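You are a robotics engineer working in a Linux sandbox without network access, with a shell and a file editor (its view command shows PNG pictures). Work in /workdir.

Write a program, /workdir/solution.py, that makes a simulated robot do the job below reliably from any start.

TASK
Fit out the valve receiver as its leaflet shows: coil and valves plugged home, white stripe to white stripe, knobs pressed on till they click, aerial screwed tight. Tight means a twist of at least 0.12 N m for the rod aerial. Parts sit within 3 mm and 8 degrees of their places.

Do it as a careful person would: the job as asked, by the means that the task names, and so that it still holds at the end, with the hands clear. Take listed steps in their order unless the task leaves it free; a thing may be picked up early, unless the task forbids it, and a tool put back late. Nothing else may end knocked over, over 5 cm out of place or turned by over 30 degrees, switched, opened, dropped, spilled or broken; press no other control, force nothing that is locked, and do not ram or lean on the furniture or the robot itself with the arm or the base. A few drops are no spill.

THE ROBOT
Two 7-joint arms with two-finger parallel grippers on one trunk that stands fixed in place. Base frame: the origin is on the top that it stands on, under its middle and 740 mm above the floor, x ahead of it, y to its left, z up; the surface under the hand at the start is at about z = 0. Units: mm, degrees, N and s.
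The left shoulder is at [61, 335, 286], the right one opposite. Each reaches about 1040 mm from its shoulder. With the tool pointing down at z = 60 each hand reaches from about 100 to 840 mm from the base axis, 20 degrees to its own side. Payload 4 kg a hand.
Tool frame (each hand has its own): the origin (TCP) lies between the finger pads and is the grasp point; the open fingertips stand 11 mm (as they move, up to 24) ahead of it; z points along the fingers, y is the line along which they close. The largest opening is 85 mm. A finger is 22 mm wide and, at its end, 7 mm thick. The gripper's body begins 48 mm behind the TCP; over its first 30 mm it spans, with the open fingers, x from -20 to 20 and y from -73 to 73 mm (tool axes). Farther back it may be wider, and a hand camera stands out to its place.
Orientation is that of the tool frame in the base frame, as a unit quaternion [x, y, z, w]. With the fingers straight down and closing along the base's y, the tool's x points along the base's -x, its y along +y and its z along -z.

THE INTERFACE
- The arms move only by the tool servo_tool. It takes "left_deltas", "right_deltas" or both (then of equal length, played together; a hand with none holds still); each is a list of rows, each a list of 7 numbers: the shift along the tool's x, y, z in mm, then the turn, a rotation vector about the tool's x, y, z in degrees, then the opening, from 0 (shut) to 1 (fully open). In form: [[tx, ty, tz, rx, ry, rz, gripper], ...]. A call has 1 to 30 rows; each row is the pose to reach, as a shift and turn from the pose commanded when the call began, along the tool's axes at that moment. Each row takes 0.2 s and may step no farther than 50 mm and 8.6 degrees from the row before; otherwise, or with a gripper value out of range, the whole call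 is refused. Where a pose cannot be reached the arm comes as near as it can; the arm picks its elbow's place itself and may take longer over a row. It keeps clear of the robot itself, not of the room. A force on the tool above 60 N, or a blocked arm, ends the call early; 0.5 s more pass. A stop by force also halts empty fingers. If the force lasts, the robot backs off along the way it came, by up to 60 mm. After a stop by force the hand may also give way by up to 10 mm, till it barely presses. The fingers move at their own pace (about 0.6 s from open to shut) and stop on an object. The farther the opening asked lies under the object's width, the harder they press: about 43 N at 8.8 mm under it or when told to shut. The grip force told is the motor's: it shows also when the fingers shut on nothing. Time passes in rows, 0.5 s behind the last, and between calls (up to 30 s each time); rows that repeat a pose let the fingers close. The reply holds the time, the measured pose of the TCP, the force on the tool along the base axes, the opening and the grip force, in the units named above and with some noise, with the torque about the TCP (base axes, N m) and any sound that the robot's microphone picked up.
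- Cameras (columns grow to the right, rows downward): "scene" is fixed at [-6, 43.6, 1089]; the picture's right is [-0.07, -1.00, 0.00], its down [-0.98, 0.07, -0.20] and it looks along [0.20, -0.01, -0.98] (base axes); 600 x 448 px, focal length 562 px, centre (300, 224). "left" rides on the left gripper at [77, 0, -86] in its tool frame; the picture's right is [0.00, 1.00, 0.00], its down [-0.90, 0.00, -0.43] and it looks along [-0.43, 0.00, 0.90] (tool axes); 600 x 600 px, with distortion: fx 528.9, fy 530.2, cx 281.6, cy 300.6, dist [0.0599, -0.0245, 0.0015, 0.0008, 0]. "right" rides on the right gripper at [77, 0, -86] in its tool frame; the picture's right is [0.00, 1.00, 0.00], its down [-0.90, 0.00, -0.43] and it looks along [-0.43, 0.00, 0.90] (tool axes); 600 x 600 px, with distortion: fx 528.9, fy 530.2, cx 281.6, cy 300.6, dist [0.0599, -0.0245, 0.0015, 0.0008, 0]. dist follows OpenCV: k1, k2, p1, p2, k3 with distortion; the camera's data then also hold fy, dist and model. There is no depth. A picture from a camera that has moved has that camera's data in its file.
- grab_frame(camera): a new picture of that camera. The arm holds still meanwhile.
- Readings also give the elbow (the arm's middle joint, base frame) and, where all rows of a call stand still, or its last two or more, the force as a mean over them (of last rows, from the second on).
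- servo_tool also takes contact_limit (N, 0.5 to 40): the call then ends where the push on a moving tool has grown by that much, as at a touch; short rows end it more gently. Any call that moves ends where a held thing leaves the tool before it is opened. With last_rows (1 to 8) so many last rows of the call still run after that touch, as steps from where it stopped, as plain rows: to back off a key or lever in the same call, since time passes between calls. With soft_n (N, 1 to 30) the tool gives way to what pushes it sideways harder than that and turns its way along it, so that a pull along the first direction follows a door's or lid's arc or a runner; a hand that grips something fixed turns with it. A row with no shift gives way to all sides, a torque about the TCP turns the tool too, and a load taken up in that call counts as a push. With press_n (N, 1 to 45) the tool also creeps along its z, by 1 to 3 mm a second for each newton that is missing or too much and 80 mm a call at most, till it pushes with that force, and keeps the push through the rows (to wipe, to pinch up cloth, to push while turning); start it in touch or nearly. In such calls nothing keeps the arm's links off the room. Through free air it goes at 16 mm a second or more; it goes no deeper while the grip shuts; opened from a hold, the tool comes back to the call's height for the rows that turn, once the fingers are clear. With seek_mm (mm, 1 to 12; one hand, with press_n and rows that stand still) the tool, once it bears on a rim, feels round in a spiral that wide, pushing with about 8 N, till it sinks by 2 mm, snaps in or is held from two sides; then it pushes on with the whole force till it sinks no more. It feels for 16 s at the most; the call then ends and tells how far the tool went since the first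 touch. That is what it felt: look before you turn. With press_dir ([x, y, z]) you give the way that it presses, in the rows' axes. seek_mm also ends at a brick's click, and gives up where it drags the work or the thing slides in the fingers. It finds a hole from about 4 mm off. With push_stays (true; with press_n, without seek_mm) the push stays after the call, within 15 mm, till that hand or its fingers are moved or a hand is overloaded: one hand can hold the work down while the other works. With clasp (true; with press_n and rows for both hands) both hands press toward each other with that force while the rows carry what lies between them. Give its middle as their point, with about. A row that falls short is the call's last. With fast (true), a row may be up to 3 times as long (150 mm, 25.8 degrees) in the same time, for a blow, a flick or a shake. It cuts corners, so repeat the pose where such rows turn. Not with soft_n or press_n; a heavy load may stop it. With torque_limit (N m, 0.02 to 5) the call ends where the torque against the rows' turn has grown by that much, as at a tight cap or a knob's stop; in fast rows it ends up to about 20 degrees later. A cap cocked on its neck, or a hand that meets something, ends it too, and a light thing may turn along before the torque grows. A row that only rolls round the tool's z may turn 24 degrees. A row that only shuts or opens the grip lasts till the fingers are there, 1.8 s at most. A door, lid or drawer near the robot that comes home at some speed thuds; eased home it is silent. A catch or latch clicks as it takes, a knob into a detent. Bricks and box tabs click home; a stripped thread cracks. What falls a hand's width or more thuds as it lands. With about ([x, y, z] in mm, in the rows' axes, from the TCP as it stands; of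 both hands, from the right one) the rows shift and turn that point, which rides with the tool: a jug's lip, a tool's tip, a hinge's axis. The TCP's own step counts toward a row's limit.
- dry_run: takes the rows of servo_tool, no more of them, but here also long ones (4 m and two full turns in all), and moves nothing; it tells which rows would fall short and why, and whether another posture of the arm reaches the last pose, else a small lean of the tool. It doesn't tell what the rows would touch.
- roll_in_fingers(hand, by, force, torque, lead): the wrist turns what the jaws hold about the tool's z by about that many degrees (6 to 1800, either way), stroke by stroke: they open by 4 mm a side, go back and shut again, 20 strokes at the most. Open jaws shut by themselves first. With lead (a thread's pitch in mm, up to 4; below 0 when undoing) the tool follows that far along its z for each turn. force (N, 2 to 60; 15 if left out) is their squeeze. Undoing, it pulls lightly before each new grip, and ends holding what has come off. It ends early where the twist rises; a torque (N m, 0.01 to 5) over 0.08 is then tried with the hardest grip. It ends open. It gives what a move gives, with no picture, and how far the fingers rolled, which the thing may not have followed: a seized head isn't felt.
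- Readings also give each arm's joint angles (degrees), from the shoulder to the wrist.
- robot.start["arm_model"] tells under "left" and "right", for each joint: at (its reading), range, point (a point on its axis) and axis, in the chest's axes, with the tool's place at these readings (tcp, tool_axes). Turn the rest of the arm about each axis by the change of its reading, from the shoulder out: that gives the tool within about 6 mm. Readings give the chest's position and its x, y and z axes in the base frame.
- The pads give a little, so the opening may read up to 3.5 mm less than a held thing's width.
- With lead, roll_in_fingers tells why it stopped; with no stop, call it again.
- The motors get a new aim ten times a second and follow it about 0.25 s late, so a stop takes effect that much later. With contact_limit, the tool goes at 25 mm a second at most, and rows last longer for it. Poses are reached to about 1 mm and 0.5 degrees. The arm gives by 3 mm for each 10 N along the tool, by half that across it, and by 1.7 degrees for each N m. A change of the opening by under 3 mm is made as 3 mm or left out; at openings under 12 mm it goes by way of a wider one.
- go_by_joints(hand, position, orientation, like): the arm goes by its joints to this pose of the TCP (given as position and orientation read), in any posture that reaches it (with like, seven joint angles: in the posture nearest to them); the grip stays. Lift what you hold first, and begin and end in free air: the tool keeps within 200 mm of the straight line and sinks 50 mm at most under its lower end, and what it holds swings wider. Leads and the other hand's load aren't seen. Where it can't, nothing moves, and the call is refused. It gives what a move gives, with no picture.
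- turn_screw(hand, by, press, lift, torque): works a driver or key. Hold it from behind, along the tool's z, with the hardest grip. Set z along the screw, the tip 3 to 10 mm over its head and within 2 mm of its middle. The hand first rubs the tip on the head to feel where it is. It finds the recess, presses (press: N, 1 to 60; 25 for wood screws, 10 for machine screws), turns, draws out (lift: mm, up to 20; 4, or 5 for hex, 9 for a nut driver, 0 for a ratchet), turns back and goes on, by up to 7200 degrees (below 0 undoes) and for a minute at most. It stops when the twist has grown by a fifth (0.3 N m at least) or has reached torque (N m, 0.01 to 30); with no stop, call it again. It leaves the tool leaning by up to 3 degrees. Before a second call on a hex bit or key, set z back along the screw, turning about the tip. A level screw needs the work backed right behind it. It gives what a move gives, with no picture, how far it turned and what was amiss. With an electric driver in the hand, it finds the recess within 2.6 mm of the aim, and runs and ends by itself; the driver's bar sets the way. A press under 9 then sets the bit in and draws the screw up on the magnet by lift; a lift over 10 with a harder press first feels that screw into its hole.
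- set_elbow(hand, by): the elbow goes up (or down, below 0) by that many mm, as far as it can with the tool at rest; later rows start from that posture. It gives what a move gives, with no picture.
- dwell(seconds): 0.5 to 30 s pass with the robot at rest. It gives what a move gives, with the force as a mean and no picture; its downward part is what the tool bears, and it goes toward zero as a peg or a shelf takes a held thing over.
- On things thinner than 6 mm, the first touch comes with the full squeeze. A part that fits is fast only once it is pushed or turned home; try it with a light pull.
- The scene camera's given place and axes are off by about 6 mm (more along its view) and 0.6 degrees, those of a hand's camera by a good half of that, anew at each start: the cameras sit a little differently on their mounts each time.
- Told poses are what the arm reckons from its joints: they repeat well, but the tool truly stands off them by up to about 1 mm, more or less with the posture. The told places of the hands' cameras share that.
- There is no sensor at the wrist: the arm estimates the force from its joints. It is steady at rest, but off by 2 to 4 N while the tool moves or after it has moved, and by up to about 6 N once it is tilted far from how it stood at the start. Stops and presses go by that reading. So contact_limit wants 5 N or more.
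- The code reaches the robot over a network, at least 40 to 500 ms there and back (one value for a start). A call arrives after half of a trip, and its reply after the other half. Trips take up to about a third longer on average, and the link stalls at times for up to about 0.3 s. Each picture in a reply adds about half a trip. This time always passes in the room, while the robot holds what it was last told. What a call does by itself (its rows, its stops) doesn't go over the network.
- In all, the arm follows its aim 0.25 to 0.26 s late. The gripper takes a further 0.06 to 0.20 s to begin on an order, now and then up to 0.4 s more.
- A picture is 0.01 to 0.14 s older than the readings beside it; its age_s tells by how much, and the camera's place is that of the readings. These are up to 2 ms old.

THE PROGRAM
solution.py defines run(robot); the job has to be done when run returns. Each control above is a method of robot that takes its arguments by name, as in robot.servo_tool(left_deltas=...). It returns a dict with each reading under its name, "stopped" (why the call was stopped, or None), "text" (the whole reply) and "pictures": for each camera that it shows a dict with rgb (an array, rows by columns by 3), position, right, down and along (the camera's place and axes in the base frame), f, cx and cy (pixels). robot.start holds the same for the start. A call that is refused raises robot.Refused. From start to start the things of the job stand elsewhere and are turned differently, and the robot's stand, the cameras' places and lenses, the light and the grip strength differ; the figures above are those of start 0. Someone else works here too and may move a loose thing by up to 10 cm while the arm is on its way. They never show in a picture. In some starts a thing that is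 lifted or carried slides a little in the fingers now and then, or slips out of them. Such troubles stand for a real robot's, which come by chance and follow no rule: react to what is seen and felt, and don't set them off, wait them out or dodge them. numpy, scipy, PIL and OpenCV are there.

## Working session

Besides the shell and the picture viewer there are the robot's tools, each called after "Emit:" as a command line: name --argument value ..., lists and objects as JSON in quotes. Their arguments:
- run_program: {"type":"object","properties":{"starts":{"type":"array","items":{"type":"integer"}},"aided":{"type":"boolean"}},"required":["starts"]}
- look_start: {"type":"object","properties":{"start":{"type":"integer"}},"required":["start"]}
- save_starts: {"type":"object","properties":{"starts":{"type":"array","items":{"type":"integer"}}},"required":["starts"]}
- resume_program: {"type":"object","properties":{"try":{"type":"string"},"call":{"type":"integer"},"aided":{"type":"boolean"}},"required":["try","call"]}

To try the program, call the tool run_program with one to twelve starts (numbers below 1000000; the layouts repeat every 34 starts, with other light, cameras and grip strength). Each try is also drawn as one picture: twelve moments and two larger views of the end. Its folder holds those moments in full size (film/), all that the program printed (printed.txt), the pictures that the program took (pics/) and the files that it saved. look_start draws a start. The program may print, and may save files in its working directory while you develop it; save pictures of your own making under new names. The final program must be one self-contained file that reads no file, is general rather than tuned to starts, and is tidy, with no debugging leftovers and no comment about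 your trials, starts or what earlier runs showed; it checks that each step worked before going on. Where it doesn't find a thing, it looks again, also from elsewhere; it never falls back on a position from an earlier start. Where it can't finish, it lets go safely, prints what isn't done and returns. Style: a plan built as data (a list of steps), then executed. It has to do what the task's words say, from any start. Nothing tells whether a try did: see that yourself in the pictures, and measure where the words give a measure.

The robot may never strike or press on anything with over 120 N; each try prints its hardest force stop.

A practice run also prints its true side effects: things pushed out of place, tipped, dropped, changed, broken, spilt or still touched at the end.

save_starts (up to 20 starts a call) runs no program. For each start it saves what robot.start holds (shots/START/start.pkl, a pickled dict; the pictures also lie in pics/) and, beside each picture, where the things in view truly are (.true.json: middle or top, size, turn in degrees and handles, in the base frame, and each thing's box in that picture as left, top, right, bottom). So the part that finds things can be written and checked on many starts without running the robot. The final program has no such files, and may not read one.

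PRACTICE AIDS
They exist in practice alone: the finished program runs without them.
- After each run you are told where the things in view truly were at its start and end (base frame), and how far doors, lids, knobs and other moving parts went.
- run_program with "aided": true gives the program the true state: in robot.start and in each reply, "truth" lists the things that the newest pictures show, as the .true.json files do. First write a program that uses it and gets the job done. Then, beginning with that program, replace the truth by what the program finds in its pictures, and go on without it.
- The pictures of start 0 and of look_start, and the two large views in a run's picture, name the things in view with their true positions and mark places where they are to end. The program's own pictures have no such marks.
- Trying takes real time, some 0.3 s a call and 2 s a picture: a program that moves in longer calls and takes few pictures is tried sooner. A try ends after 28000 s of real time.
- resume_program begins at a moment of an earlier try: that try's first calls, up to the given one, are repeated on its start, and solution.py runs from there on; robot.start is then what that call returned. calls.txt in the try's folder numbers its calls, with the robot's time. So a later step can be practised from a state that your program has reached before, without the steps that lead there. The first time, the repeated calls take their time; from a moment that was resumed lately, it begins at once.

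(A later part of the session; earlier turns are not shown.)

```bash
cd /workdir && sed -n 322,345p runs/018*/log.txt | cut -c1-260; echo ...; sed -n 388,428p runs/018*/log.txt | cut -c1-260; echo ...; sed -n 440,600p runs/018*/log.txt | cut -c1-230
```

```text
 528.7     stripe 81.5 0.72 [ 0.1  0.1 59.3] [   0.3    0.2 -100. ] [-0.4 -1.2  2.6 -0.5  0.  -0.1]
 533.5     #198 go_by r [ 282.8 -486.5  330.5] J [-33  -5   2 107   0  78   0] F [1.4 0.9 0.6] w 85.1  
 533.5   > push_home left
 533.5     > line_up left
 544.9       #199 go_by l [361.3 -70.3 291.2] J [ 54  27   2  74  -1  79 -72] F [1.1 2.  1. ] w 30.1  
 546.3       #200 go_by l [360.7 -70.6 218.2] J [ 54  30   1  83  -1  67 -72] F [-0.6 -0.6  2. ] w 30.1  
 546.3       #201 pic left
 546.3       check_hold left 0.35 [-0.2  0.  58.6] [   1.7    0.5 -100. ]
 546.3       confirm_cabinet  0.80 [328.9 -68.8  89.2  -0.1  -0.  -93.5]
 547.6       #202 servo l [362.  -70.2 185.6] J [ 53  32   1  86  -1  62 -72] F [0.7 1.  1.3] w 30.1  
 547.6       #203 pic left
 547.6       check_hold left 0.34 [ 0.5  0.3 58.7] [   1.4    0.3 -100. ]
 547.6       confirm_cabinet  0.75 [329.  -68.8  89.2  -0.3   0.3 -93.5]
 549.0       #204 servo l [362.8 -70.5 163. ] J [ 53  34   1  88  -1  59 -72] F [0.5 0.1 2.2] w 30.1  
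 550.0       #205 servo l [361.5 -71.1 162.6] J [ 54  34   1  88  -1  59 -72] F [0.7 0.4 1. ] w 30.1  
 551.0       #206 servo l [363.1 -70.6 163.7] J [ 53  34   1  87  -1  59 -72] F [1.4 0.3 0.1] w 30.1  
 552.7     #207 servo l [362.4 -70.5 157.8] J [ 53  34   1  88  -1  58 -72] F [1.4 0.3 3.4] w 30.1 {'contact_limit': 6.0} stopped in row 6 (left hand): the force on the tool changed by as much as was asked; the commanded pose now lies on the row's line, as far
 556.4     #208 servo l [362.2 -70.5 148.4] J [ 54  35   1  89  -1  57 -72] F [1.3 0.6 1.9] w 30.1 {'press_n': 38, 'seek_mm': 4} the left tool went since the first touch: [-0.3, -0.1, -8.2] heard: snap stopped in row 6 (left hand): it sank and bears again, or 
 557.4     #209 servo l [362.3 -70.5 148.3] J [ 54  35   1  89  -1  57 -72] F [1.8 0.2 1.4] w 42.9  
 559.0     #210 servo l [362.4 -70.5 178.4] J [ 54  33   1  86  -1  61 -72] F [ 0.2 -0.4 -1.4] w 42.9  
 560.2     #211 servo l [362.9 -70.6 242.6] J [ 54  29   2  80  -1  71 -72] F [1.  0.2 0.1] w 42.9  
 560.2 > plug_in silver valve
 560.2   > pick_up silver valve
 560.2     > close_in silver valve
...
 621.7     stripe 82.0 0.63 [ 1.6 -0.7 56.7] [  -0.9    1.1 -100. ] [ 0.1 -1.1  2.2 -0.2 -0.1  0.2]
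 626.5     #241 go_by l [332.3 352.8 330.4] J [ -4  -5   1 107   0  78   0] F [ 0.6 -0.6 -0.3] w 85.1  
 626.5   > push_home right
 626.5     > line_up right
 626.5       REFUSED go_by_joints it found no way there; nothing moved
 626.5       TROUBLE the right arm refused a move: it found no way there; nothing moved
 626.5 PRINT Trouble: the right arm refused a move: it found no way there; nothing moved.
 626.5 > recover 
 627.8   #243 servo l [332.3 352.7 330.2] J [ -4  -5   1 107   0  78   0] F [ 0.7 -0.7 -0.3] w 85.1  
 628.8   #244 servo r [349.8 -39.3 314.5] J [  15    5    2  118  -54   58 -103] F [2.  0.1 0.9] w 34.9  
 628.8 > plug_in silver valve
 628.8   > inspect right
 633.2     #245 go_by l [350.   47.1 314.9] J [ 12   4   0 119 -54  59 -72] F [0.9 1.9 0.6] w 85.1  
 634.1     #246 go_by r [349.8 -39.3 314.5] J [  15    5    2  118  -54   58 -103] F [1.9 0.1 0.8] w 34.9  
 634.1     #247 pic left
 641.6     #248 go_by r [350.5 -39.3 314.2] J [ 12   5  -2 118 -54  58  16] F [ 1.1 -1.8  0.1] w 34.9  
 641.6     #249 pic left
 649.1     #250 go_by r [350.5 -39.8 314.3] J [  8   5  -6 118 -54  58 137] F [0.5 0.  1.3] w 34.9  
 649.1     #251 pic left
 649.1     stripe 270.5 0.62 [ 1.7 -0.7 56.7] [  -0.9    0.3 -100. ] [-0.2 -1.1  2.3 -0.2 -0.1  0.1]
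 653.9     #252 go_by l [331.8 352.6 329.9] J [ -4  -5   1 107   0  78   0] F [ 0.3 -1.3  1.1] w 85.1  
 653.9   > push_home right
 653.9     > line_up right
 657.5       #253 go_by r [ 359.8 -132.4  288.9] J [ 29   8  -5 101   1  70 151] F [ 0.8  0.7 -0.3] w 34.9  
 659.0       #254 go_by r [ 359.7 -132.1  215.8] J [ 32  13  -2 110   0  56 152] F [ 1.  -0.4  2.2] w 34.9  
 659.0       #255 pic right
 659.0       check_hold right 0.42 [ 2.9 -0.7 52.4] [ -3.9   0.4 -99.9]
 659.0       confirm_cabinet  0.86 [329.  -68.4  89.2  -0.2  -0.1 -93.5]
 660.4       #256 servo r [ 359.3 -131.7  183.3] J [ 32  16  -2 113   1  50 151] F [ 0.8 -0.4  1.3] w 34.9  
 660.4       #257 pic right
 660.4       check_hold right 0.33 [ 2.3 -0.8 54.3] [  -1.3    2.2 -100. ]
 660.4       confirm_cabinet  0.86 [329.  -68.4  89.1  -0.2  -0.2 -93.5]
 661.8       #258 servo r [ 359.1 -131.5  160.8] J [ 32  18  -2 116   1  46 150] F [2.2 0.7 1.3] w 34.9  
 663.8     #259 servo r [ 359.2 -131.3  152.1] J [ 32  19  -2 116   1  44 150] F [ 2.2  0.6 -1. ] w 34.9 {'contact_limit': 6.0} stopped in row 7 (right hand): the force on the tool changed by as much as was asked; the commanded pose now lies on the row's line,
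 681.0     #260 servo r [ 361.5 -129.4  148.8] J [ 29  19  -5 116   2  44 150] F [-2.8  6.   5.2] w 34.9 {'press_n': 38, 'seek_mm': 4} the right tool went since the first touch: [2.0, 1.8, -1.4] 
 681.0     standing_proud right [-2.8  1.8  2.7 -0.3  0.7 -0.5]
 682.8     #261 servo r [ 366.  -128.6  146.5] J [ 30  20  -5 117   3  42 149] F [-4.2  0.4 43.7] w 34.9 {'press_n': 45} 
 682.8     standing_proud right [-4.2  7.7  0.4  1.1  1.  -0.6]
 684.6     #262 servo r [ 365.  -128.5  148.3] J [ 29  19  -5 117   3  42 148] F [ 0.9  0.1 -1.2] w 47.4  
 686.0     #263 servo r [ 362.3 -133.1  155.9] J [ 29  19  -5 116   3  45 148] F [ 1.5  0.3 -2.1] w 47.4  
 687.5     #264 servo r [ 362.6 -133.2  240.9] J [ 27  11  -7 107   2  61 149] F [0.  0.  0.3] w 47.4  
...
 700.7       choose_grasp clear valve left cost 10 w 29/49 at [341.6 334.2  34.1] lean 11 on part [-13.4  -0.   11. ]
 703.2       #268 servo l [343.8 339.9 245.2] J [ -6   3   2 116  -7  64 -61] F [1.4 0.3 2.7] w 49.3  
 705.0       #269 servo l [344.9 345.8  92.3] J [-14  23  -1 129 -16  34 -46] F [1.3 1.4 2.7] w 49.3  
 705.0       #270 pic left
 705.0       confirm_cabinet  0.72 [328.5 -68.2  89.3   0.1  -0.2 -93.5]
 705.0       confirm cream knob True 0.49 [415.7 265.   10.2] [ -1   4 100]
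 705.0       confirm clear valve True 0.43 [344.2 342.4  19.8] [-29 -95  15]
 705.0       confirm clear valve True 0.43 [344.2 342.4  19.9] [-29 -95  15]
 705.0       choose_grasp clear valve left cost 9 w 29/49 at [341.7 334.   34.8] lean 9 on part [-13.4  -0.   11. ]
 707.4     #271 servo l [343.1 339.4  76.9] J [-12  24  -1 131 -16  30 -48] F [1.  0.4 2.6] w 49.3  
 708.4     #272 servo l [344.3 340.3  76.1] J [-11  24   0 132 -16  29 -48] F [0.8 0.4 1.6] w 49.3  
 709.4     #273 servo l [343.  339.7  76.2] J [-11  24   0 132 -16  29 -48] F [0.9 0.1 1.6] w 49.3  
 712.0     #274 servo l [341.5 334.8  34.7] J [-12  32  -3 134 -19  19 -46] F [ 1.9 -0.2  2.6] w 49.3 {'contact_limit': 8} 
 713.7     #275 servo l [341.7 334.5  34.9] J [-12  32  -3 134 -19  20 -46] F [0.4 1.  0.7] w 29.4  
 715.3     #276 servo l [342.  334.6  59.8] J [-10  27  -1 132 -17  26 -48] F [ 1.2  0.5 -1.1] w 29.4  
 717.3     #277 servo l [341.7 335.2 249.2] J [ -6   3   4 115  -9  66 -59] F [ 1.4 -0.2 -0.6] w 29.4  
 717.3   > hand_over left
 717.3     #278 pic left
 717.3     check_hold left 0.22 [10.5  0.5 12.2] [-100.    -0.4    3. ]
 721.1     #279 go_by l [349.6   8.8 283.4] J [ 16   9  -3 121 -60  51 -69] F [ 0.7  2.9 -0.3] w 29.4  
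 722.2     #280 servo r [ 282.8 -486.   329.7] J [-30  -5   5 107   0  78   0] F [ 2.1 -0.3  0.3] w 65.9  
 725.5     #281 go_by r [349.9 -98.8 371.7] J [ -9   0 -11 112 -48  74  15] F [ 1.8 -1.6  1.2] w 65.9  
 725.5     #282 pic left
 725.5     #283 pic right
 725.5     check_hold left 0.40 [ 9.8 -0.4 13.2] [-100.     0.9    2.1]
 727.2     #284 servo r [350.9 -90.1 361. ] J [ -8   2 -12 113 -49  72  16] F [ 1.6 -1.2  2.2] w 65.9  
 728.2     #285 servo r [351.4 -89.  361.1] J [ -8   2 -12 112 -48  71  15] F [ 1.9 -1.1  1.9] w 65.9  
 731.4     #286 servo r [350.5 -47.9 319.6] J [ -3   5 -16 117 -52  59  16] F [ 1.3 -1.1  2.7] w 65.9 {'contact_limit': 8} 
 733.2     #287 servo r [350.7 -48.2 320.2] J [ -3   5 -16 117 -52  60  17] F [ 1.4 -0.9  3.7] w 41.3  
 734.4     #288 servo l [349.7   9.  283.4] J [ 16   9  -3 121 -60  51 -69] F [0.8 3.  0.6] w 59.2  
 735.6     #289 servo l [349.8  44.9 318.5] J [ 13   4   0 118 -54  60 -72] F [ 0.9  0.9 -0.4] w 59.2  
 735.6   > inspect right
 736.6     #290 servo l [349.9  45.2 318.6] J [ 13   4   0 118 -54  60 -72] F [ 1.   1.  -0.5] w 85.1  
 737.6     #291 servo l [349.6  46.8 315.3] J [ 13   4   0 119 -54  59 -72] F [0.2 0.1 1.1] w 85.1  
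 745.0     #292 go_by r [350.  -54.3 329.7] J [ 11   3   0 117 -52  62 136] F [ 2.1 -0.8 -0.2] w 41.6  
 745.0     #293 pic left
 752.4     #294 go_by r [349.8 -54.1 330.1] J [ 11   3   0 117 -52  62  16] F [ 2.6 -0.6  0.2] w 41.6  
 752.4     #295 pic left
 759.8     #296 go_by r [350.2 -54.5 329.3] J [  11    3    0  117  -52   62 -104] F [ 2.2  0.3 -0.1] w 41.6  
 759.8     #297 pic left
 759.8     stripe 81.5 0.64 [-0.3  0.9 75.8] [  -0.6   -1.5 -100. ] [-0.2 -1.1  2.2 -0.4 -0.  -0. ]
 764.6     #298 go_by l [331.7 352.2 330. ] J [ -5  -5   0 107   0  78   0] F [ 0.6 -1.9  0.9] w 85.1  
 764.6   > push_home right
 764.6     > line_up right
 764.6       REFUSED go_by_joints it found no way there; nothing moved
 764.6       TROUBLE the right arm refused a move: it found no way there; nothing moved
 764.6 PRINT Trouble: the right arm refused a move: it found no way there; nothing moved.
 764.6 > recover 
 765.8   #300 servo l [331.8 352.  329.8] J [ -5  -5   0 107   0  78   0] F [ 0.6 -1.9  0.9] w 85.1  
 766.8   #301 servo r [350.2 -54.4 329.2] J [  11    3    0  117  -52   62 -104] F [ 2.   0.3 -0.1] w 41.6  
 766.8 > plug_in clear valve
 766.8   > inspect right
 771.3     #302 go_by l [349.7  47.3 315.1] J [ 11   5  -1 118 -54  59 -72] F [ 1.   2.3 -0.1] w 85.1  
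 771.3     #303 pic left
 778.8     #304 go_by r [350.4 -54.3 329.4] J [ 10   3  -1 117 -52  62  16] F [ 1.3 -0.8  1.1] w 41.6  
 778.8     #305 pic left
 786.2     #306 go_by r [349.9 -54.5 329.4] J [  9   3  -2 117 -51  62 135] F [ 2.  -0.3  0.2] w 41.6  
 786.2     #307 pic left
 786.2     stripe 270.0 0.62 [-0.4  1.  75.6] [  -0.6   -1.6 -100. ] [-0.4 -1.2  2.4 -0.5 -0.  -0. ]
 790.9     #308 go_by l [332.3 352.4 330.1] J [ -4  -5   1 107   0  78   0] F [ 1.  -1.8  1.5] w 85.1  
 790.9   > push_home right
 790.9     > line_up right
 794.5       #309 go_by r [ 352.4 -193.9  308.1] J [ 21   3  -5 104   1  73 159] F [ 0.   1.5 -0.5] w 41.6  
 796.1       #310 go_by r [ 352.8 -193.7  234.6] J [ 21   7  -5 113   2  59 158] F [ 0.6 -0.7  0.4] w 41.6  
 796.1       #311 pic right
 796.1       check_hold right 0.41 [-0.2  1.3 75. ] [  -1.3   -1.6 -100. ]
 796.1       confirm_cabinet  0.85 [329.  -68.3  89.    0.   -0.3 -93.5]
 797.5       #312 servo r [ 352.8 -193.9  202.3] J [ 26  10   0 117   2  53 159] F [ 1.1 -0.4  0.2] w 41.6  
 797.5       #313 pic right
 797.5       check_hold right 0.44 [-0.1  0.9 75.3] [  -1.    -1.2 -100. ]
 797.5       confirm_cabinet  0.85 [329.  -68.4  88.9  -0.1  -0.3 -93.5]
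 798.8       #314 servo r [ 353.6 -193.8  180.1] J [ 25  12  -1 119   2  49 158] F [ 0.6 -1.5  1.9] w 41.6  
 800.8     #315 servo r [ 353.4 -193.4  171.8] J [ 25  13  -1 120   2  47 158] F [ 0.3 -0.4 -1.2] w 41.6 {'contact_limit': 6.0} stopped in row 7 (right hand): the force on the tool changed by as much as was asked; the commanded po
 818.1     #316 servo r [ 357.1 -195.7  169.6] J [ 22  13  -3 121   1  45 160] F [ 0.2  5.1 10.3] w 41.6 {'press_n': 38, 'seek_mm': 4} the right tool went since the first touch: [3.1, -2.2, -0.4] 
 818.1     standing_proud right [-0.   4.6  4.6  0.7  1.3 -0.2]
 819.9     #317 servo r [ 360.2 -199.4  166.1] J [ 23  13  -2 121   3  44 157] F [-0.4 -1.8 43.6] w 41.3 {'press_n': 45} 
 819.9     standing_proud right [ 5.   9.2  1.1  1.6  0.2 -0.7]
 822.0     #318 servo r [ 359.9 -199.5  167.2] J [ 23  13  -3 121   4  45 157] F [0.9 0.  0.5] w 53.8  
 823.4     #319 servo r [ 354.7 -200.8  175.6] J [ 22  12  -3 120   3  48 158] F [ 1.3 -0.5 -1.6] w 53.8  
 824.6     #320 servo r [ 355.2 -201.1  241.4] J [ 21   6  -4 113   2  61 159] F [ 1.4 -0.8 -0.9] w 53.8  
 824.6 > press_on cream knob
 824.6   > pick_up cream knob
 824.6     > close_in cream knob
 824.6       choose_grasp cream knob left cost 10 w 28/48 at [415.4 266.2  39.6] lean 2 on part [-0.  -0.  29.5]
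 833.9       #321 go_by r [ 283.3 -486.3  330.2] J [-34  -5   1 107   0  78   0] F [ 1.   0.6 -0.9] w 53.8  
 843.1       #322 go_by l [414.5 269.  244.8] J [-12  12 -24 106   3  62 167] F [-0.3  1.8  2.4] w 85.1  
 843.1       #323 pic left
 843.1       confirm cream knob True 0.55 [415.8 265.6  10.1] [ -2   2 100]
 843.1       confirm cream knob True 0.55 [415.9 265.7  10. ] [ -3   1 100]
 843.1       choose_grasp cream knob left cost 10 w 28/48 at [415.1 266.   39.5] lean 2 on part [ 0.  -0.  29.5]
 844.7       #324 servo l [414.5 269.  244.9] J [-12  12 -24 106   3  62 167] F [-0.3  1.8  2.4] w 48.0  
 846.5       #325 servo l [413.7 265.5  99.2] J [ -5  26 -20 121  15  33 155] F [0.1 0.2 1.8] w 48.0  
 846.5       #326 pic left
 846.5       confirm cream knob True 0.61 [415.6 265.7  11.8] [ -4   0 100]
 846.5       confirm cream knob True 0.61 [415.6 265.8  12.1] [ -4   0 100]
 846.5       choose_grasp cream knob left cost 10 w 28/48 at [414.4 265.8  41.5] lean 2 on part [ 0.  -0.  29.5]
 848.1     #327 servo l [412.7 266.2  84. ] J [ -3  28 -18 122  17  30 153] F [0.4 0.4 1.9] w 48.0  
 850.7     #328 servo l [414.2 265.5  41.4] J [  0  34 -14 125  21  21 149] F [0.5 0.1 3. ] w 48.0 {'contact_limit': 8} 
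 851.9     #329 servo l [414.2 265.5  41.3] J [  0  34 -13 125  21  21 148] F [0.9 0.9 2.9] w 28.2  
 853.5     #330 servo l [415.  265.3  66.8] J [ -2  30 -17 123  20  26 150] F [-0.1  0.1  0.2] w 28.2  
 855.5     #331 servo l [414.6 265.6 249.8] J [-11  11 -25 107   6  61 164] F [0.2 0.3 0.3] w 28.2  
 855.5   > push_home left
 855.5     > line_up left
 866.5       #332 go_by l [297.6  34.2 223.8] J [ 50  15  -1 105   0  60 -38] F [2.1 2.5 1.5] w 28.2  
 866.5       #333 pic left
 866.5       check_hold left 0.15 [-0.6  0.4 31. ] [   0.5   -1.4 -100. ]
 866.5       confirm_cabinet  0.76 [329.  -68.6  89.1  -0.2  -0.2 -93.4]
 868.2       #334 servo l [299.3  33.7 141.6] J [ 50  22  -1 113   1  44 -39] F [2.1 1.6 2.2] w 28.2  
 868.2       #335 pic left
 868.2       check_hold left 0.18 [-0.7  0.5 30.8] [   0.2   -0.7 -100. ]
 868.2       confirm_cabinet  0.76 [329.  -68.6  89.2  -0.2  -0.1 -93.5]
 869.5       #336 servo l [298.3  33.9 119.5] J [ 51  25  -1 115   2  41 -40] F [2.2 0.2 2.5] w 28.2  
 870.5       #337 servo l [299.2  33.4 120.6] J [ 50  25  -1 115   1  40 -39] F [0.  1.5 2.1] w 28.2  
 871.5       #338 servo l [298.2  33.8 119. ] J [ 50  25  -2 114   1  41 -39] F [0.5 1.1 0.8] w 28.2  
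 873.2     #339 servo l [298.5  33.4 110. ] J [ 50  26  -1 115   1  39 -39] F [-0.1  0.   2.2] w 28.2 {'contact_limit': 6.0} 
 883.7     #340 servo l [298.7  33.3  97.5] J [ 52  27   0 118   2  34 -41] F [-0.6  1.3  3.4] w 28.2 {'press_n': 45, 'seek_mm': 4} the left tool went since the first touch: [0.2, 0.0, -12.3] stopped in row 6 (left hand): it sank 
 883.7     standing_proud left [  0.6   1.  -10.3   1.8   1.3 -99.7]
 885.5     #341 servo l [298.7  33.3  97.2] J [ 52  27   0 118   2  34 -41] F [-6.8  8.6 42.1] w 28.2 {'press_n': 45} 
 885.5     standing_proud left [  0.6   1.  -10.6   1.9   1.2 -99.8]
 887.0     #342 servo l [298.9  33.2  97.1] J [ 52  27   0 118   2  34 -41] F [0.2 0.7 0.5] w 40.3  
 888.4     #343 servo l [298.4  33.4 109.3] J [ 52  25   0 117   2  36 -41] F [ 0.8  0.  -0.1] w 40.3  
 890.0     #344 servo l [298.2  33.3 243. ] J [ 51  13  -1 104   2  61 -40] F [0.9 1.  0.9] w 40.3  
 890.0 > press_on orange knob
 890.0   > pick_up orange knob
 890.0     > close_in orange knob
 890.0       choose_grasp orange knob right cost 10 w 46/66 at [ 393.1 -391.9   35.3] lean 4 on part [ 0.   0.  27.5]
 893.5       #345 go_by l [331.8 352.2 330.3] J [ -3  -5   2 107   0  78   0] F [ 2.5 -0.9  1. ] w 40.3  
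 897.8       #346 go_by r [ 390.  -388.5  245. ] J [ -9   6  -1 113   3  58 -69] F [ 0.2 -1.9  0.7] w 53.8  
 897.8       #347 pic right
 897.8       confirm orange knob True 0.54 [ 393.  -393.1    4.7] [ -4   5 100]
 897.8       confirm orange knob True 0.54 [ 392.8 -392.8    3.2] [ -3   4 100]
 897.8       TROUBLE there is no room to take hold of the orange knob
 897.8 PRINT Trouble: there is no room to take hold of the orange knob.
 897.8 > recover 
 899.1   #348 servo l [332.  352.  330.2] J [ -3  -5   2 107   0  78   0] F [ 2.5 -1.   0.9] w 40.3  
 900.1   #349 servo r [ 389.9 -388.8  245. ] J [ -9   6  -1 113   3  58 -69] F [ 0.1 -1.8  0.8] w 53.8  
 900.1 > press_on orange knob
 900.1   > pick_up orange knob
 900.1     > close_in orange knob
 900.1       TROUBLE there is no room to take hold of the orange knob
 900.1 PRINT Trouble: there is no room to take hold of the orange knob.
 900.1 > recover 
 901.1   #350 servo l [332.  352.  330.2] J [ -3  -5   2 107   0  78   0] F [ 2.4 -0.9  0.8] w 40.3  
 902.1   #351 servo r [ 389.9 -388.8  245. ] J [ -9   6  -1 113   3  58 -69] F [ 0.2 -2.   0.8] w 53.8  
 902.1 > press_on orange knob
 902.1   > pick_up orange knob
 902.1     > close_in orange knob
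 902.1       TROUBLE there is no room to take hold of the orange knob
 902.1 PRINT Trouble: there is no room to take hold of the orange knob.
 902.1 > recover 
 903.2   #352 servo l [332.  352.  330.2] J [ -3  -5   2 107   0  78   0] F [ 2.5 -0.9  0.9] w 40.3  
 904.2   #353 servo r [ 389.9 -388.8  245. ] J [ -9   6  -1 113   3  58 -69] F [ 0.1 -1.9  0.9] w 53.8  
 904.2 > press_on orange knob
 904.2   > pick_up orange knob
 904.2     > close_in orange knob
 904.2       TROUBLE there is no room to take hold of the orange knob
 904.2 PRINT Trouble: there is no room to take hold of the orange knob.
 904.2 > recover 
 905.2   #354 servo l [332.  351.9 330.2] J [ -3  -5   2 107   0  78   0] F [ 2.6 -0.9  0.8] w 40.3  
 906.3   #355 servo r [ 389.9 -388.8  245. ] J [ -9   6  -1 113   3  58 -69] F [ 0.2 -1.9  0.9] w 53.8  
 906.3 PRINT Not done: press on the orange knob; screw on the aerial; take the hands clear.
```

View /workdir/runs/018_start4/film.png

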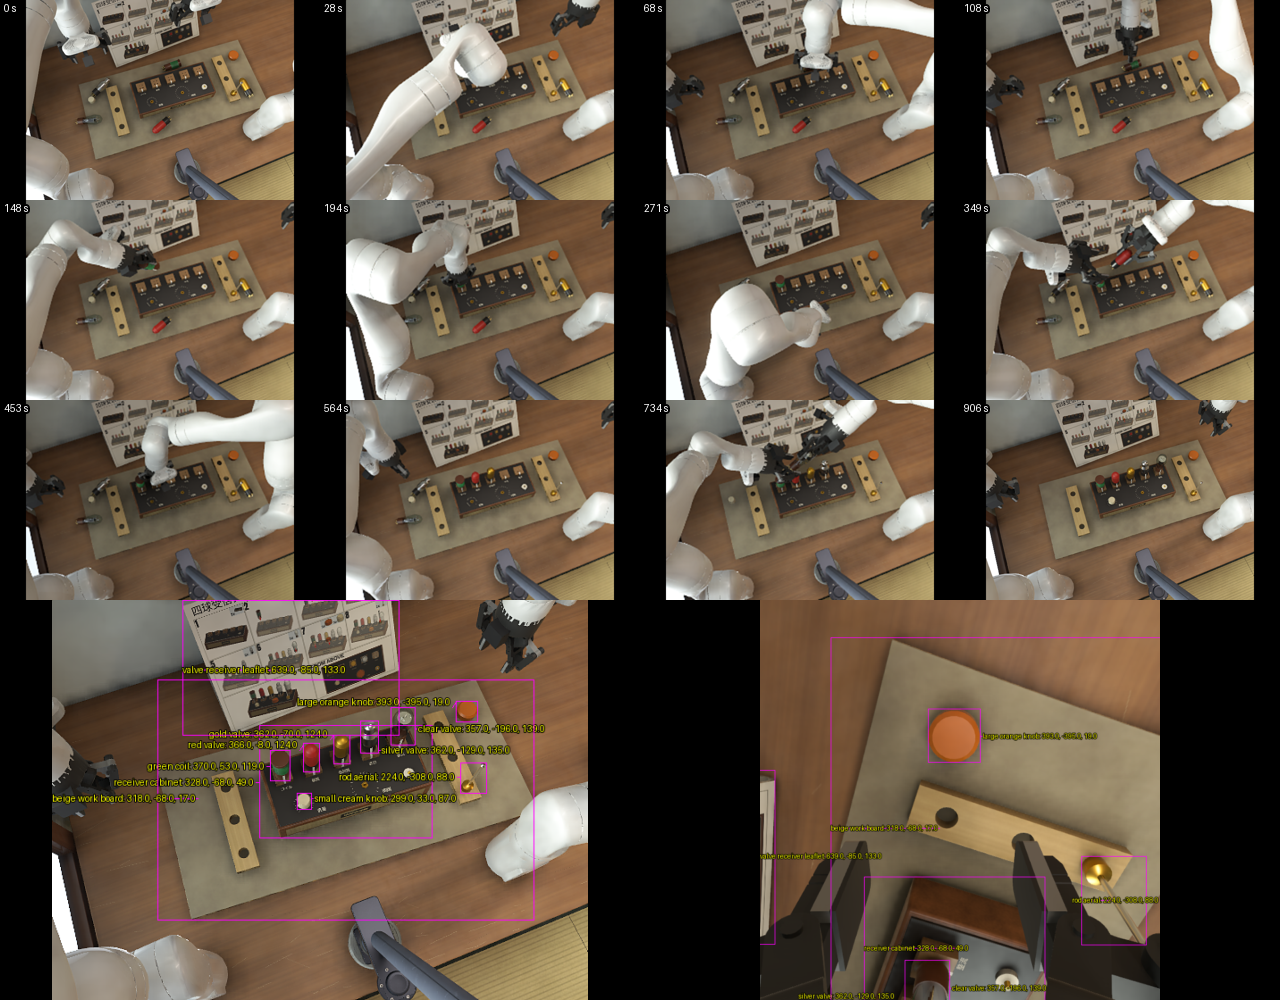

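```bash
cd /workdir && for d in runs/00* runs/01[0-5]*; do echo "== $d $(wc -l < $d/printed.txt)"; grep -n -i "snap\|click" $d/printed.txt | cut -c1-260 | head -8; done
```

```text
== runs/002_start1 
== runs/004_start4 61
== runs/005_start4 43
== runs/006_start4 79
69:    b.move('right',tl([380,-120,420],-1,45,-90));b.snap('right','grip')
== runs/007_start4 33
== runs/008_start4 35
24:   | ["right joints allow a turn about the tool's z of: [360.0, -100.0]", 'heard: snap']
26:   | ["right joints allow a turn about the tool's z of: [360.0, -100.0]", 'heard: snap']
== runs/009_start4 73
43:      rel [-0.37 -0.52 -0.38] [-0.35  0.11  0.32] [0.2, 0.5, 1.9] [-0.1, 0.12, -0.09] ['the right tool went since the first touch: [-1.7, 4.0, -12.8]', 'heard: snap']
65:      rel [-0.26 -0.1   6.41] [-5.0, -5.7, 40.4] [-0.25, 0.23, -0.1] ['heard: snap']
== runs/010_start4 23
== runs/011_start4 24
== runs/012_start4 8
== runs/013_start4 47
== runs/014_start4 39
== runs/015_start4 11bash: runs/002_start1/printed.txt: No such file or directory
grep: runs/002_start1/printed.txt: No such file or directory
```

```bash
cd /workdir && cat runs/008_start4/printed.txt | cut -c1-250; echo; cat runs/009_start4/printed.txt | cut -c1-250; echo; cat runs/010_start4/printed.txt | cut -c1-250
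```

```text
dict_keys(['stopped', 'text', 't', 'left_position', 'left_orientation', 'left_force', 'left_ft_torque', 'left_grip_width', 'left_gripper_force', 'left_joint angles', 'left_elbow', 'right_position', 'right_orientation', 'right_force', 'right_ft_torque
plan [ 23.9   2.5   0.  105.4   0.   72.1 -23.9]
go left [350. 200. 300.] err [-0.3  0.1  0.3] [-0.2  0.   0. ] J [20.6, 2.6, -3.3, 105.4, 0.0, 72.0, -24.0] F [0.2, -0.7, 1.2] w 85.1 0.0 t 69.5 
plan [ 33.8  12.7   0.  108.4   0.6  59.6 151.2]
go right [ 358.1 -132.2  224.2] err [-0.3  0.5  0.4] [ 0.1 -0.1  0.1] J [32.5, 12.8, -1.8, 108.4, 1.2, 59.5, 150.4] F [-0.2, 1.5, -0.4] w 34.9 41.5 t 73.5 
      rel [-0.37  0.28 69.62] [ 0.13 -0.07 -0.14] [-0.3, -0.02, -0.14]
   | []
plan [ 30.9  22.1   0.  120.9 -67.2  34.9 -64.3]
go left [358.1 -40.3 180.5] err [-0.1 -0.2  0.4] [0.2 0.2 0.1] J [30.4, 22.3, -0.8, 120.7, -66.5, 34.7, -65.0] F [0.6, -1.2, 1.0] w 85.1 0.0 t 77.9 
mv right [ 358.1 -132.2  170.2] err [-0.1 -0.3 -0.1] [ 0.1 -0.1  0.1] J [33.8, 17.3, -0.1, 114.0, 0.9, 49.4, 150.8] F [0.8, -0.8, 1.0] w 34.9 41.9 t 79.5 
      rel [ 0.35  0.26 16.12] [ 0.13 -0.07 -0.14] [0.08, 0.13, -0.05]
   | ["right joints allow a turn about the tool's z of: [360.0, -100.0]"]
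mv right [ 358.1 -132.2  170.2] err [-0.3 -0.2 -0.1] [-0.2  0.3 -0.4] J [33.3, 17.5, -0.3, 113.7, 0.4, 49.7, 151.9] F [0.5, -0.7, 0.2] w 34.9 41.5 t 80.7 
      rel [ 0.03 -0.1  16.12] [-0.35  0.11  0.43] [0.07, 0.07, -0.08]
   | ["right joints allow a turn about the tool's z of: [360.0, -100.0]"]
mv right [ 358.1 -132.2  152.2] err [ 1.1  0.5 -9.2] [-0.  -0.1  0. ] J [33.7, 18.2, -0.3, 114.9, 0.9, 47.6, 150.6] F [1.0, -0.1, 0.9] w 34.9 41.9 t 83.2 stopped in row 8 (right hand): the force on the tool changed by as much as was asked; the comman
      rel [-0.52 -0.99  7.22] [ 0.12  0.04 -0.02] [-0.05, 0.09, 0.07]
   | ["right joints allow a turn about the tool's z of: [360.0, -100.0]", "stopped in row 8 (right hand): the force on the tool changed by as much as was asked; the commanded pose now lies on the row's line, as far along as the tool got"]
raw right [ 358.3 -131.8  158.5] err [0. 0. 0.] [0. 0. 0.] J [33.4, 18.6, -0.5, 115.1, 0.9, 47.0, 150.8] F [-1.9, -1.0, 13.8] w 34.9 41.6 t 85.5 
   | ["right joints allow a turn about the tool's z of: [360.0, -100.0]"]
      rel [-0.54  0.3   4.32] [0.11 0.16 0.09] [-0.08, 0.2, 0.15]
   | ["right joints allow a turn about the tool's z of: [360.0, -100.0]"]
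raw right [ 358.4 -131.7  154.7] err [0. 0. 0.] [0. 0. 0.] J [33.5, 18.8, -0.6, 115.7, 1.3, 45.8, 150.4] F [-4.6, -5.0, 30.0] w 34.9 41.8 t 87.9 
   | ["right joints allow a turn about the tool's z of: [360.0, -100.0]", 'heard: snap']
      rel [-0.56  0.81  0.52] [ 0.46  0.08 -0.02] [-0.03, 0.12, 0.1]
   | ["right joints allow a turn about the tool's z of: [360.0, -100.0]", 'heard: snap']
raw right [ 358.4 -131.6  154.6] err [0. 0. 0.] [0. 0. 0.] J [33.5, 18.7, -0.7, 115.8, 1.4, 45.6, 150.2] F [-6.5, -6.5, 39.1] w 34.9 42.1 t 90.2 
   | ["right joints allow a turn about the tool's z of: [360.0, -100.0]"]
      rel [-0.69  1.06  0.43] [ 0.69  0.1  -0.02] [-0.04, 0.12, 0.1]
   | ["right joints allow a turn about the tool's z of: [360.0, -100.0]"]
raw right [ 358.4 -131.6  154.8] err [0. 0. 0.] [0. 0. 0.] J [33.4, 18.7, -0.9, 115.8, 1.6, 45.6, 150.1] F [0.5, -1.2, 1.5] w 45.1 0.0 t 91.9 
   | ["right joints allow a turn about the tool's z of: [360.0, -100.0]"]
      rel [-0.69  1.06  0.63] [0.69 0.1  0.09] [0.08, 0.06, -0.01]
   | ["right joints allow a turn about the tool's z of: [360.0, -100.0]"]
mv right [ 358.1 -132.2  244.2] err [ 0.4 -0.7 17.2] [-0.1  0.7  0.2] J [31.7, 12.9, -2.1, 107.6, 0.8, 60.8, 150.8] F [0.5, -0.7, -0.4] w 45.1 0.0 t 93.5 

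plan [ 15.2   0.2   0.  107.7   0.   72.  -15.2]
go left [350. 250. 300.] err [ 0.  -0.4 -0.4] [-0.3  0.2  0. ] J [15.3, 0.0, 0.5, 107.9, -0.3, 71.8, -14.7] F [1.0, -0.7, 0.4] w 85.1 0.0 t 69.5 
plan [ 33.8  16.    0.  112.7   0.7  52.1 151.1]
TRY 1 0 0
      rel [ 0.78  0.1  15.12] [0.22 0.17 0.43] [0.3, 0.7, 0.4] [-0.08, 0.07, -0.12] []
      rel [-0.15 -0.05 10.12] [ 0.21  0.28 -0.02] [1.2, 1.7, 1.3] [0.18, -0.06, 0.05] []
      rel [-0.36  0.13  8.32] [0.21 0.28 0.09] [0.4, 1.8, 6.8] [0.19, -0.01, 0.05] []
      rel [ 2.63 -0.21 17.02] [-0.27 -0.58 -0.37] [0.5, 0.2, -1.0] [-0.04, -0.03, 0.0] []
TRY 2 0 0
      rel [ 1.64 -0.26 15.12] [0.2  0.4  0.09] [0.9, 0.5, 0.3] [-0.17, 0.07, 0.0] []
      rel [ 2.18 -0.26 12.42] [ 0.02 -0.08 -0.03] [0.4, 0.1, 1.1] [-0.18, 0.02, 0.02] []
      rel [ 2.18 -0.16 12.42] [ 0.02 -0.08 -0.03] [-0.9, -0.9, 7.8] [-0.2, 0.08, 0.02] []
      rel [ 2.28 -0.57 16.52] [ 0.01  0.03 -0.03] [0.2, 0.0, -0.4] [-0.13, -0.18, 0.07] []
TRY -1.5 0 0
      rel [-0.65 -0.24 15.32] [ 0.01  0.03 -0.03] [0.8, 0.3, 1.4] [-0.04, 0.02, -0.08] []
      rel [-0.58  0.68  9.72] [ 0.02 -0.08  0.09] [0.6, 0.0, 3.1] [-0.12, 0.13, -0.05] []
      rel [-0.45  0.69  8.52] [ 0.03 -0.2   0.09] [0.5, -0.7, 6.7] [-0.22, 0.18, -0.02] []
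      rel [-1.94 -0.59 17.32] [ 0.12  0.04 -0.02] [1.2, 0.5, -1.9] [-0.03, 0.13, -0.16] []
TRY 0 1.5 0
      rel [ 0.61  2.04 14.82] [ 0.01  0.03 -0.03] [1.0, 1.4, 1.4] [-0.29, 0.03, 0.0] []
      rel [-0.26  1.32  7.62] [0.12 0.04 0.09] [1.2, 0.6, 2.3] [-0.05, -0.04, 0.04] []
      rel [-0.23  1.57  6.12] [-0.1  -0.1   0.09] [-0.4, -0.4, 8.0] [-0.23, 0.1, 0.04] []
      rel [ 0.26  1.25 17.92] [ 0.12  0.04 -0.02] [0.5, -0.7, -0.6] [0.01, 0.04, -0.07] []
TRY 0 -2.5 0
      rel [-0.17 -3.32 15.12] [0.01 0.03 0.09] [1.3, -0.3, 1.7] [-0.01, 0.27, -0.04] []
      rel [-0.08 -3.24 12.52] [-0.46  0.09 -0.03] [0.5, 0.4, 2.6] [-0.23, 0.04, -0.09] []
      rel [-0.09 -3.14 12.52] [-0.46  0.09 -0.03] [-0.4, -0.3, 7.2] [-0.23, 0.09, -0.09] []
      rel [-0.12 -2.48 17.62] [0.12 0.04 0.09] [1.0, -0.2, 0.0] [-0.11, 0.11, -0.07] []
TRY 0 0 6
      rel [-0.1   0.2  14.62] [0.09 0.05 5.84] [0.7, -0.1, 0.6] [-0.1, 0.15, -0.03] []
      rel [ 0.11  0.18 12.52] [-0.03  0.04  6.29] [0.2, 0.0, 2.1] [-0.21, 0.08, -0.02] []
      rel [ 0.    0.27 12.52] [-0.03  0.04  6.29] [-0.9, -0.8, 8.5] [-0.25, 0.13, -0.02] []
      rel [-0.03 -0.56 17.42] [ 0.21 -0.05  5.84] [1.2, 0.0, -0.5] [-0.17, 0.26, -0.05] []
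TRY 0 0 12
      rel [-0.   -0.03 15.02] [ 0.05  0.06 11.95] [1.2, -0.9, 0.6] [0.0, 0.26, 0.14] []
      rel [ 0.12 -0.05 12.42] [-0.07  0.04 11.95] [0.7, -1.7, 1.8] [0.08, 0.25, 0.07] []
      rel [1.000e-02 4.000e-02 1.242e+01] [-0.07  0.04 11.95] [-0.4, -2.5, 8.7] [0.03, 0.31, 0.08] []
      rel [ 0.21 -0.12 17.02] [ 0.05  0.06 11.95] [0.9, -0.8, -0.8] [-0.01, 0.22, 0.03] []
TRY 3 1 0
      rel [ 3.13  1.44 15.42] [-0.2  -0.22  0.09] [1.1, -0.4, 1.4] [0.01, 0.24, -0.04] []
      rel [ 3.57  1.7  12.52] [-0.02  0.26  0.09] [2.1, -0.2, 1.7] [0.02, 0.37, -0.06] []
      rel [ 3.6   1.81 12.52] [-0.01  0.14  0.09] [0.7, -1.2, 9.1] [-0.08, 0.42, -0.07] []
      rel [-0.37 -0.52 -0.38] [-0.35  0.11  0.32] [0.2, 0.5, 1.9] [-0.1, 0.12, -0.09] ['the right tool went since the first touch: [-1.7, 4.0, -12.8]', 'heard: snap']
      rel [-0.37 -0.51 -0.38] [-0.35  0.11  0.2 ] [0.2, 0.7, 1.5] [-0.11, 0.1, -0.09] []
      rel [-0.37 -0.51 -0.38] [-0.35  0.11  0.2 ] [0.2, 0.7, 1.5] [-0.12, 0.09, -0.09] []
      rel [-0.29 -0.38 -0.38] [-0.24  0.12  0.2 ] [1.4, 1.3, 1.3] [-0.09, 0.06, -0.08] []
      rel [-0.2  -0.59  2.12] [-0.32 -0.12  0.2 ] [0.9, -0.7, -2.2] [-0.16, 0.03, -0.11] []
      rel [-0.36  0.26  3.42] [-0.1 -0.1  0.2] [0.8, 0.0, 0.2] [-0.02, 0.02, -0.03] []
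      rel [-0.46  0.45 13.82] [-0.1 -0.1  0.2] [0.7, 0.2, -1.7] [-0.08, 0.02, -0.04] []
      rel [-0.92  0.11 23.72] [-0.1 -0.1  0.2] [1.1, 0.3, -1.5] [-0.04, 0.1, -0.09] []
      rel [  3.76   0.52 109.52] [-0.11  0.02  0.2 ] [1.1, -0.7, -1.5] [0.0, 0.22, 0.05] []
plan [-11.3  11.8   0.  114.7  -0.   53.5  11.3]
46.1
plan [ 13.6  10.2   0.  124.5 -60.7  52.   28.8]
plan [  13.1   81.9    0.   120.4  -88.9  123.6 -153.7]
REFUSED it found no way there; nothing moved
plan [ 13.6  10.2   0.  124.5 -60.7  52.  -61.2]
plan [ 15.2   0.2   0.  107.7   0.   72.  -15.2]
plan [ 45.2   6.7   0.  110.9  -0.   62.3 131.4]
      rel [-2.000e-02 -1.000e-02  3.541e+01] [1.7, -0.3, 1.0] [0.02, 0.35, -0.1] []
      rel [ 0.06 -0.29 12.41] [0.4, 0.3, 2.9] [-0.02, 0.1, -0.01] []
      rel [-0.04 -0.29 12.41] [-0.2, -0.4, 7.5] [-0.03, 0.13, 0.0] []
      rel [-0.25 -0.2  12.31] [-3.1, -1.0, 15.2] [-0.04, 0.17, 0.0] []
      rel [-0.45 -0.22 12.01] [-5.7, -3.6, 30.6] [-0.13, 0.18, 0.0] []
      rel [-0.26 -0.1   6.41] [-5.0, -5.7, 40.4] [-0.25, 0.23, -0.1] ['heard: snap']
      rel [-0.16 -0.19  6.41] [0.8, 0.2, 2.2] [-0.08, 0.09, -0.09] []
aerial
plan [ 18.1  -4.2   0.  119.8  -0.   64.4 -18.1]
go right [ 300. -250.  260.] err [-0.3  0.   0.1] [0.2 0.  0. ] J [17.1, -4.2, -0.7, 119.8, -0.2, 64.3, -17.7] F [0.8, 0.5, -0.3] w 60.5 0.1 t 203.8 
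plan [ 55.4  28.5   0.  103.  -49.4  35.8 -90.8]
go left [ 256.5 -198.6  192.6] err [0.3 0.1 0.4] [ 0.2 -0.1  0. ] J [54.6, 28.7, -0.9, 102.8, -48.9, 35.6, -91.1] F [1.7, 1.6, 2.8] w 85.1 0.0 t 208.4 
plan [ 70.4  23.5   0.  132.2 163.9  16.5  10.2]
go left [ 248.9 -129.8  149.4] err [-0.3  0.1  0.3] [ 0.2  0.1 -0.2] J [69.3, 23.6, -1.2, 132.0, 163.3, 16.3, 10.9] F [1.2, 0.4, 0.2] w 85.1 0.0 t 220.1 

plan [ 15.2   0.2   0.  107.7   0.   72.  -15.2]
go left [350. 250. 300.] err [ 0.1  0.3 -0.3] [0.1 0.  0.3] J [8.5, 0.5, -6.9, 107.4, 0.2, 72.1, -15.2] F [1.3, 0.2, 1.5] w 85.1 0.0 t 9.2 
plan [-21.4  31.1   0.   47.2  -0.  101.7  21.4]
go right [ 550. -520.  400.] err [ 0.1 -0.2  0. ] [ 0.  -0.1 -0.2] J [-20.7, 31.3, 1.5, 46.9, -0.8, 101.9, 22.0] F [1.6, 1.6, 1.3] w 85.1 0.0 t 16.1 
plan [ 75.5  55.1   0.   29.3   0.   95.7 -55.5]
go left [ 224. -307.  248.] err [ 0.2 -0.2  0.2] [ 0.2 -0.2  0. ] J [75.2, 55.4, -0.7, 28.6, 0.5, 96.2, -55.6] F [1.4, 0.6, 2.9] w 85.1 0.1 t 20.5 
raw left [ 224.1 -307.   248.2] err [0. 0. 0.] [0. 0. 0.] J [75.2, 55.4, -0.7, 28.6, 0.5, 96.2, -55.6] F [1.4, 0.4, 2.8] w 30.4 0.0 t 21.9 
   | ["left joints allow a turn about the tool's z of: [60.0, -120.0]"]
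mv left [ 224. -307.  188.] err [ 0.5 -0.2  0.1] [0.  0.2 0. ] J [60.2, 65.2, -64.8, 39.2, 55.7, 94.5, -75.2] F [0.7, 0.1, 2.1] w 30.4 0.1 t 25.1 
mv left [ 224. -307.  128.] err [  0.1   0.2 -56.9] [0.  0.1 0. ] J [60.2, 65.4, -64.5, 39.5, 55.5, 94.2, -75.3] F [1.1, 0.2, 2.6] w 30.4 0.1 t 26.0 
raw left [ 223.9 -307.2  184.7] err [0. 0. 0.] [0. 0. 0.] J [60.2, 65.4, -64.5, 39.5, 55.5, 94.1, -75.3] F [1.1, 0.2, 2.7] w 0.0 33.7 t 27.4 
   | ["left joints allow a turn about the tool's z of: [250.0, -10.0]"]
mv left [ 224. -307.  148.] err [  0.2  -0.2 -27.1] [0.  0.1 0. ] J [58.6, 74.3, -92.2, 40.7, 81.4, 103.3, -80.4] F [-0.6, -0.2, 2.6] w 0.0 33.8 t 29.9 
mv left [ 224. -307.  228.] err [-0.  -0.1  0.4] [0.  0.1 0. ] J [61.8, 70.4, -93.4, 32.5, 82.1, 108.2, -76.1] F [0.6, 0.8, 1.5] w 0.0 34.0 t 30.9 
plan [ 66.9  38.6   0.   66.7   0.   74.7 -46.9]
plan [-19.2  21.6   0.  115.1 -25.6  72.8 -30. ]
      rel [ -0.48  -0.45 113.66] [0.3, -0.3, 1.2] [0.03, 0.16, 0.01] -47.5 0.0 41.9 []
      rel [9.7000e-01 5.0000e-02 1.0126e+02] [0.9, -0.3, 2.1] [0.01, 0.15, 0.02] -47.5 0.0 44.2 []
      rel [ 0.76  0.14 96.36] [0.2, -0.2, 3.6] [0.04, 0.07, 0.02] -47.5 0.0 45.6 []
      rel [ 0.86  0.14 96.46] [0.3, -0.2, 3.6] [0.05, 0.08, 0.01] -47.5 0.0 47.9 ['fingers rolled: 0.0', 'strokes: 0']
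      rel [ 0.86  0.14 96.46] [0.2, -0.3, 3.5] [0.05, 0.07, 0.01] -47.5 0.0 50.1 ['fingers rolled: 0.0', 'strokes: 0']
      rel [ 0.86  0.14 96.46] [0.3, -0.3, 3.5] [0.06, 0.08, 0.01] -47.5 0.0 52.4 ['fingers rolled: 0.0', 'strokes: 0']
      rel [ 0.86  0.14 96.46] [0.3, -0.3, 3.5] [0.05, 0.09, 0.01] -47.5 0.0 54.6 ['fingers rolled: 0.0', 'strokes: 0']
```

```bash
cd /workdir && tail -60 runs/009_start4/solution.py | cut -c1-220; ls runs/009_start4 runs/009_start4/pics
```

```text
IN=np.array([[0.15130746418652033, -0.9884690089405461, 0.005921962980212642, -0.38672648069279036], [-0.9883952094692419, -0.15137226715127317, -0.01270222955772504, 0.7180381117552699], [0.013452181224560496, -0.003931
def look(t,d,dist,up):
    d=unit(d); Cm=pose(np.array(t)-d*dist,axes(d,np.cross(-np.array(up),d))); return Cm@inv(CAM)

def run(robot):
    b=Bot(robot); b.grip['right']=0
    b.go('left',down([350,250,300],0))
    S=C@shift(62,33,0); G=S@inv(IN)
    def rel(): 
        E=inv(S)@b.T('right')@IN; print('      rel',np.round(E[:3,3],2),np.round(rotvec(E),2),b.last['right_force'],b.last['right_ft_torque'],[l[:150] for l in b.last['text'].split('\n') if not l.startswith(('left','righ
    b.rep=lambda *a:None; b.extra=lambda:None
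    b.go('right',shift(z=30)@G)
    for dx,dy,a in ((1,0,0),(2,0,0),(-1.5,0,0),(0,1.5,0),(0,-2.5,0),(0,0,6),(0,0,12),(3,1,0)):
        print('TRY',dx,dy,a)
        G=S@shift(dx,dy)@turn(z=a)@inv(IN)
        b.move('right',shift(z=18)@G,step=10,hold=1); b.move('right',shift(z=15)@G,hold=1); rel()
        b.move('right',shift(z=3)@G,step=2,contact_limit=6); rel()
        b.raw('right',[[0,0,0,0,0,0,0]]*4,press_n=8); rel()
        if dx<3: b.move('right',shift(z=20)@G,step=4); rel()
    b.raw('right',[[0,0,0,0,0,0,0]]*4,press_n=35,seek_mm=4); rel()
    b.last=robot.dwell(seconds=0.5); rel()
    b.raw('right',[[0,0,0,0,0,0,0]]*2); rel()
    b.raw('right',[[0,0,-1,0,0,0,0]]*2); rel()
    b.raw('right',[[0,0,-3,0,0,0,0]]*2); rel()
    b.jaw('right',46); rel()
    b.raw('right',[[0,0,-10,0,0,0,46/85]]*2); rel()
    b.raw('right',[[0,0,-10,0,0,0,46/85]]*2); rel()
    b.move('right',shift(z=110)@G,step=20); rel()
    # knob
    K=np.array([393,-395,19.])
    b.jaw('right',85)
    P=down(K+[0,0,12],0)
    b.go('right',P@shift(z=-170)); b.move('right',P@shift(z=-70),g=66/85); b.snap('right','knob')
    b.move('right',P,step=15,hold=1); b.jaw('right',0); print(b.last['right_grip_width']); b.snap('right','knob')
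    b.move('right',P@shift(z=-220))
    B=pose([350,-40,260],axes([0,1,-1],[1,0,0]))
    b.go('right',B)
    t=(B@[0,0,15,1])[:3]
    b.go('left',look(t,[0,-1,0.1],140,[0,0,1])); b.snap('left','knob')
    b.go('right',B@turn(z=90)); b.snap('left','knob');b.snap('right','knob')
    b.go('left',down([350,250,300],0))
    S=C@shift(30,-37,0)
    G=pose(S[:3,3],axes([0,0,-1],-S[:3,1]))
    def rel(): 
        E=inv(S)@b.T('right'); print('      rel',np.round(E[:3,3],2),b.last['right_force'],b.last['right_ft_torque'],[l[:150] for l in b.last['text'].split('\n') if not l.startswith(('left','right','chest','t:','stopped'
    b.go('right',shift(z=160)@G)
    b.move('right',shift(z=40)@G,hold=1);b.move('right',shift(z=36)@G,hold=1); rel(); b.snap('right','knob')
    b.move('right',shift(z=5)@G,step=2,contact_limit=6); rel()
    for n in (8,15,30,40):
        b.raw('right',[[0,0,0,0,0,0,0]]*6,press_n=n); rel()
    b.snap('right','knob')
    b.jaw('right',60); rel()
    b.move('right',shift(z=170)@G); b.snap('right','knob')
    # aerial
    P=down([224,-307,135],90)@turn(y=0)
    print('aerial'); b.rep=lambda *a:Bot.rep(b,*a)
    b.go('right',down([300,-250,260],0))
    b.go('left',look([224,-307,90],[-0.3,-1,-0.6],260,[0,0,-1])); b.snap('left','aer')
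    b.go('left',look((C@[125,-42,-5,1])[:3],[0.5,-1,-0.5],200,[0,0,-1])); b.snap('left','stud')
runs/009_start4:
calls.txt
film
film.png
pics
printed.txt
snap00_right_knob.pkl
snap01_right_knob.pkl
snap02_left_knob.pkl
snap03_left_knob.pkl
snap04_right_knob.pkl
snap05_right_knob.pkl
snap06_right_knob.pkl
snap07_right_knob.pkl
snap08_left_aer.pkl
snap09_left_stud.pkl
solution.py

runs/009_start4/pics:
051_left.json
051_left.png
117_right.json
117_right.png
120_right.json
120_right.png
125_left.json
125_left.png
127_left.json
127_left.png
128_right.json
128_right.png
134_right.json
134_right.png
141_right.json
141_right.png
144_right.json
144_right.png
148_left.json
148_left.png
151_left.json
151_left.png
```

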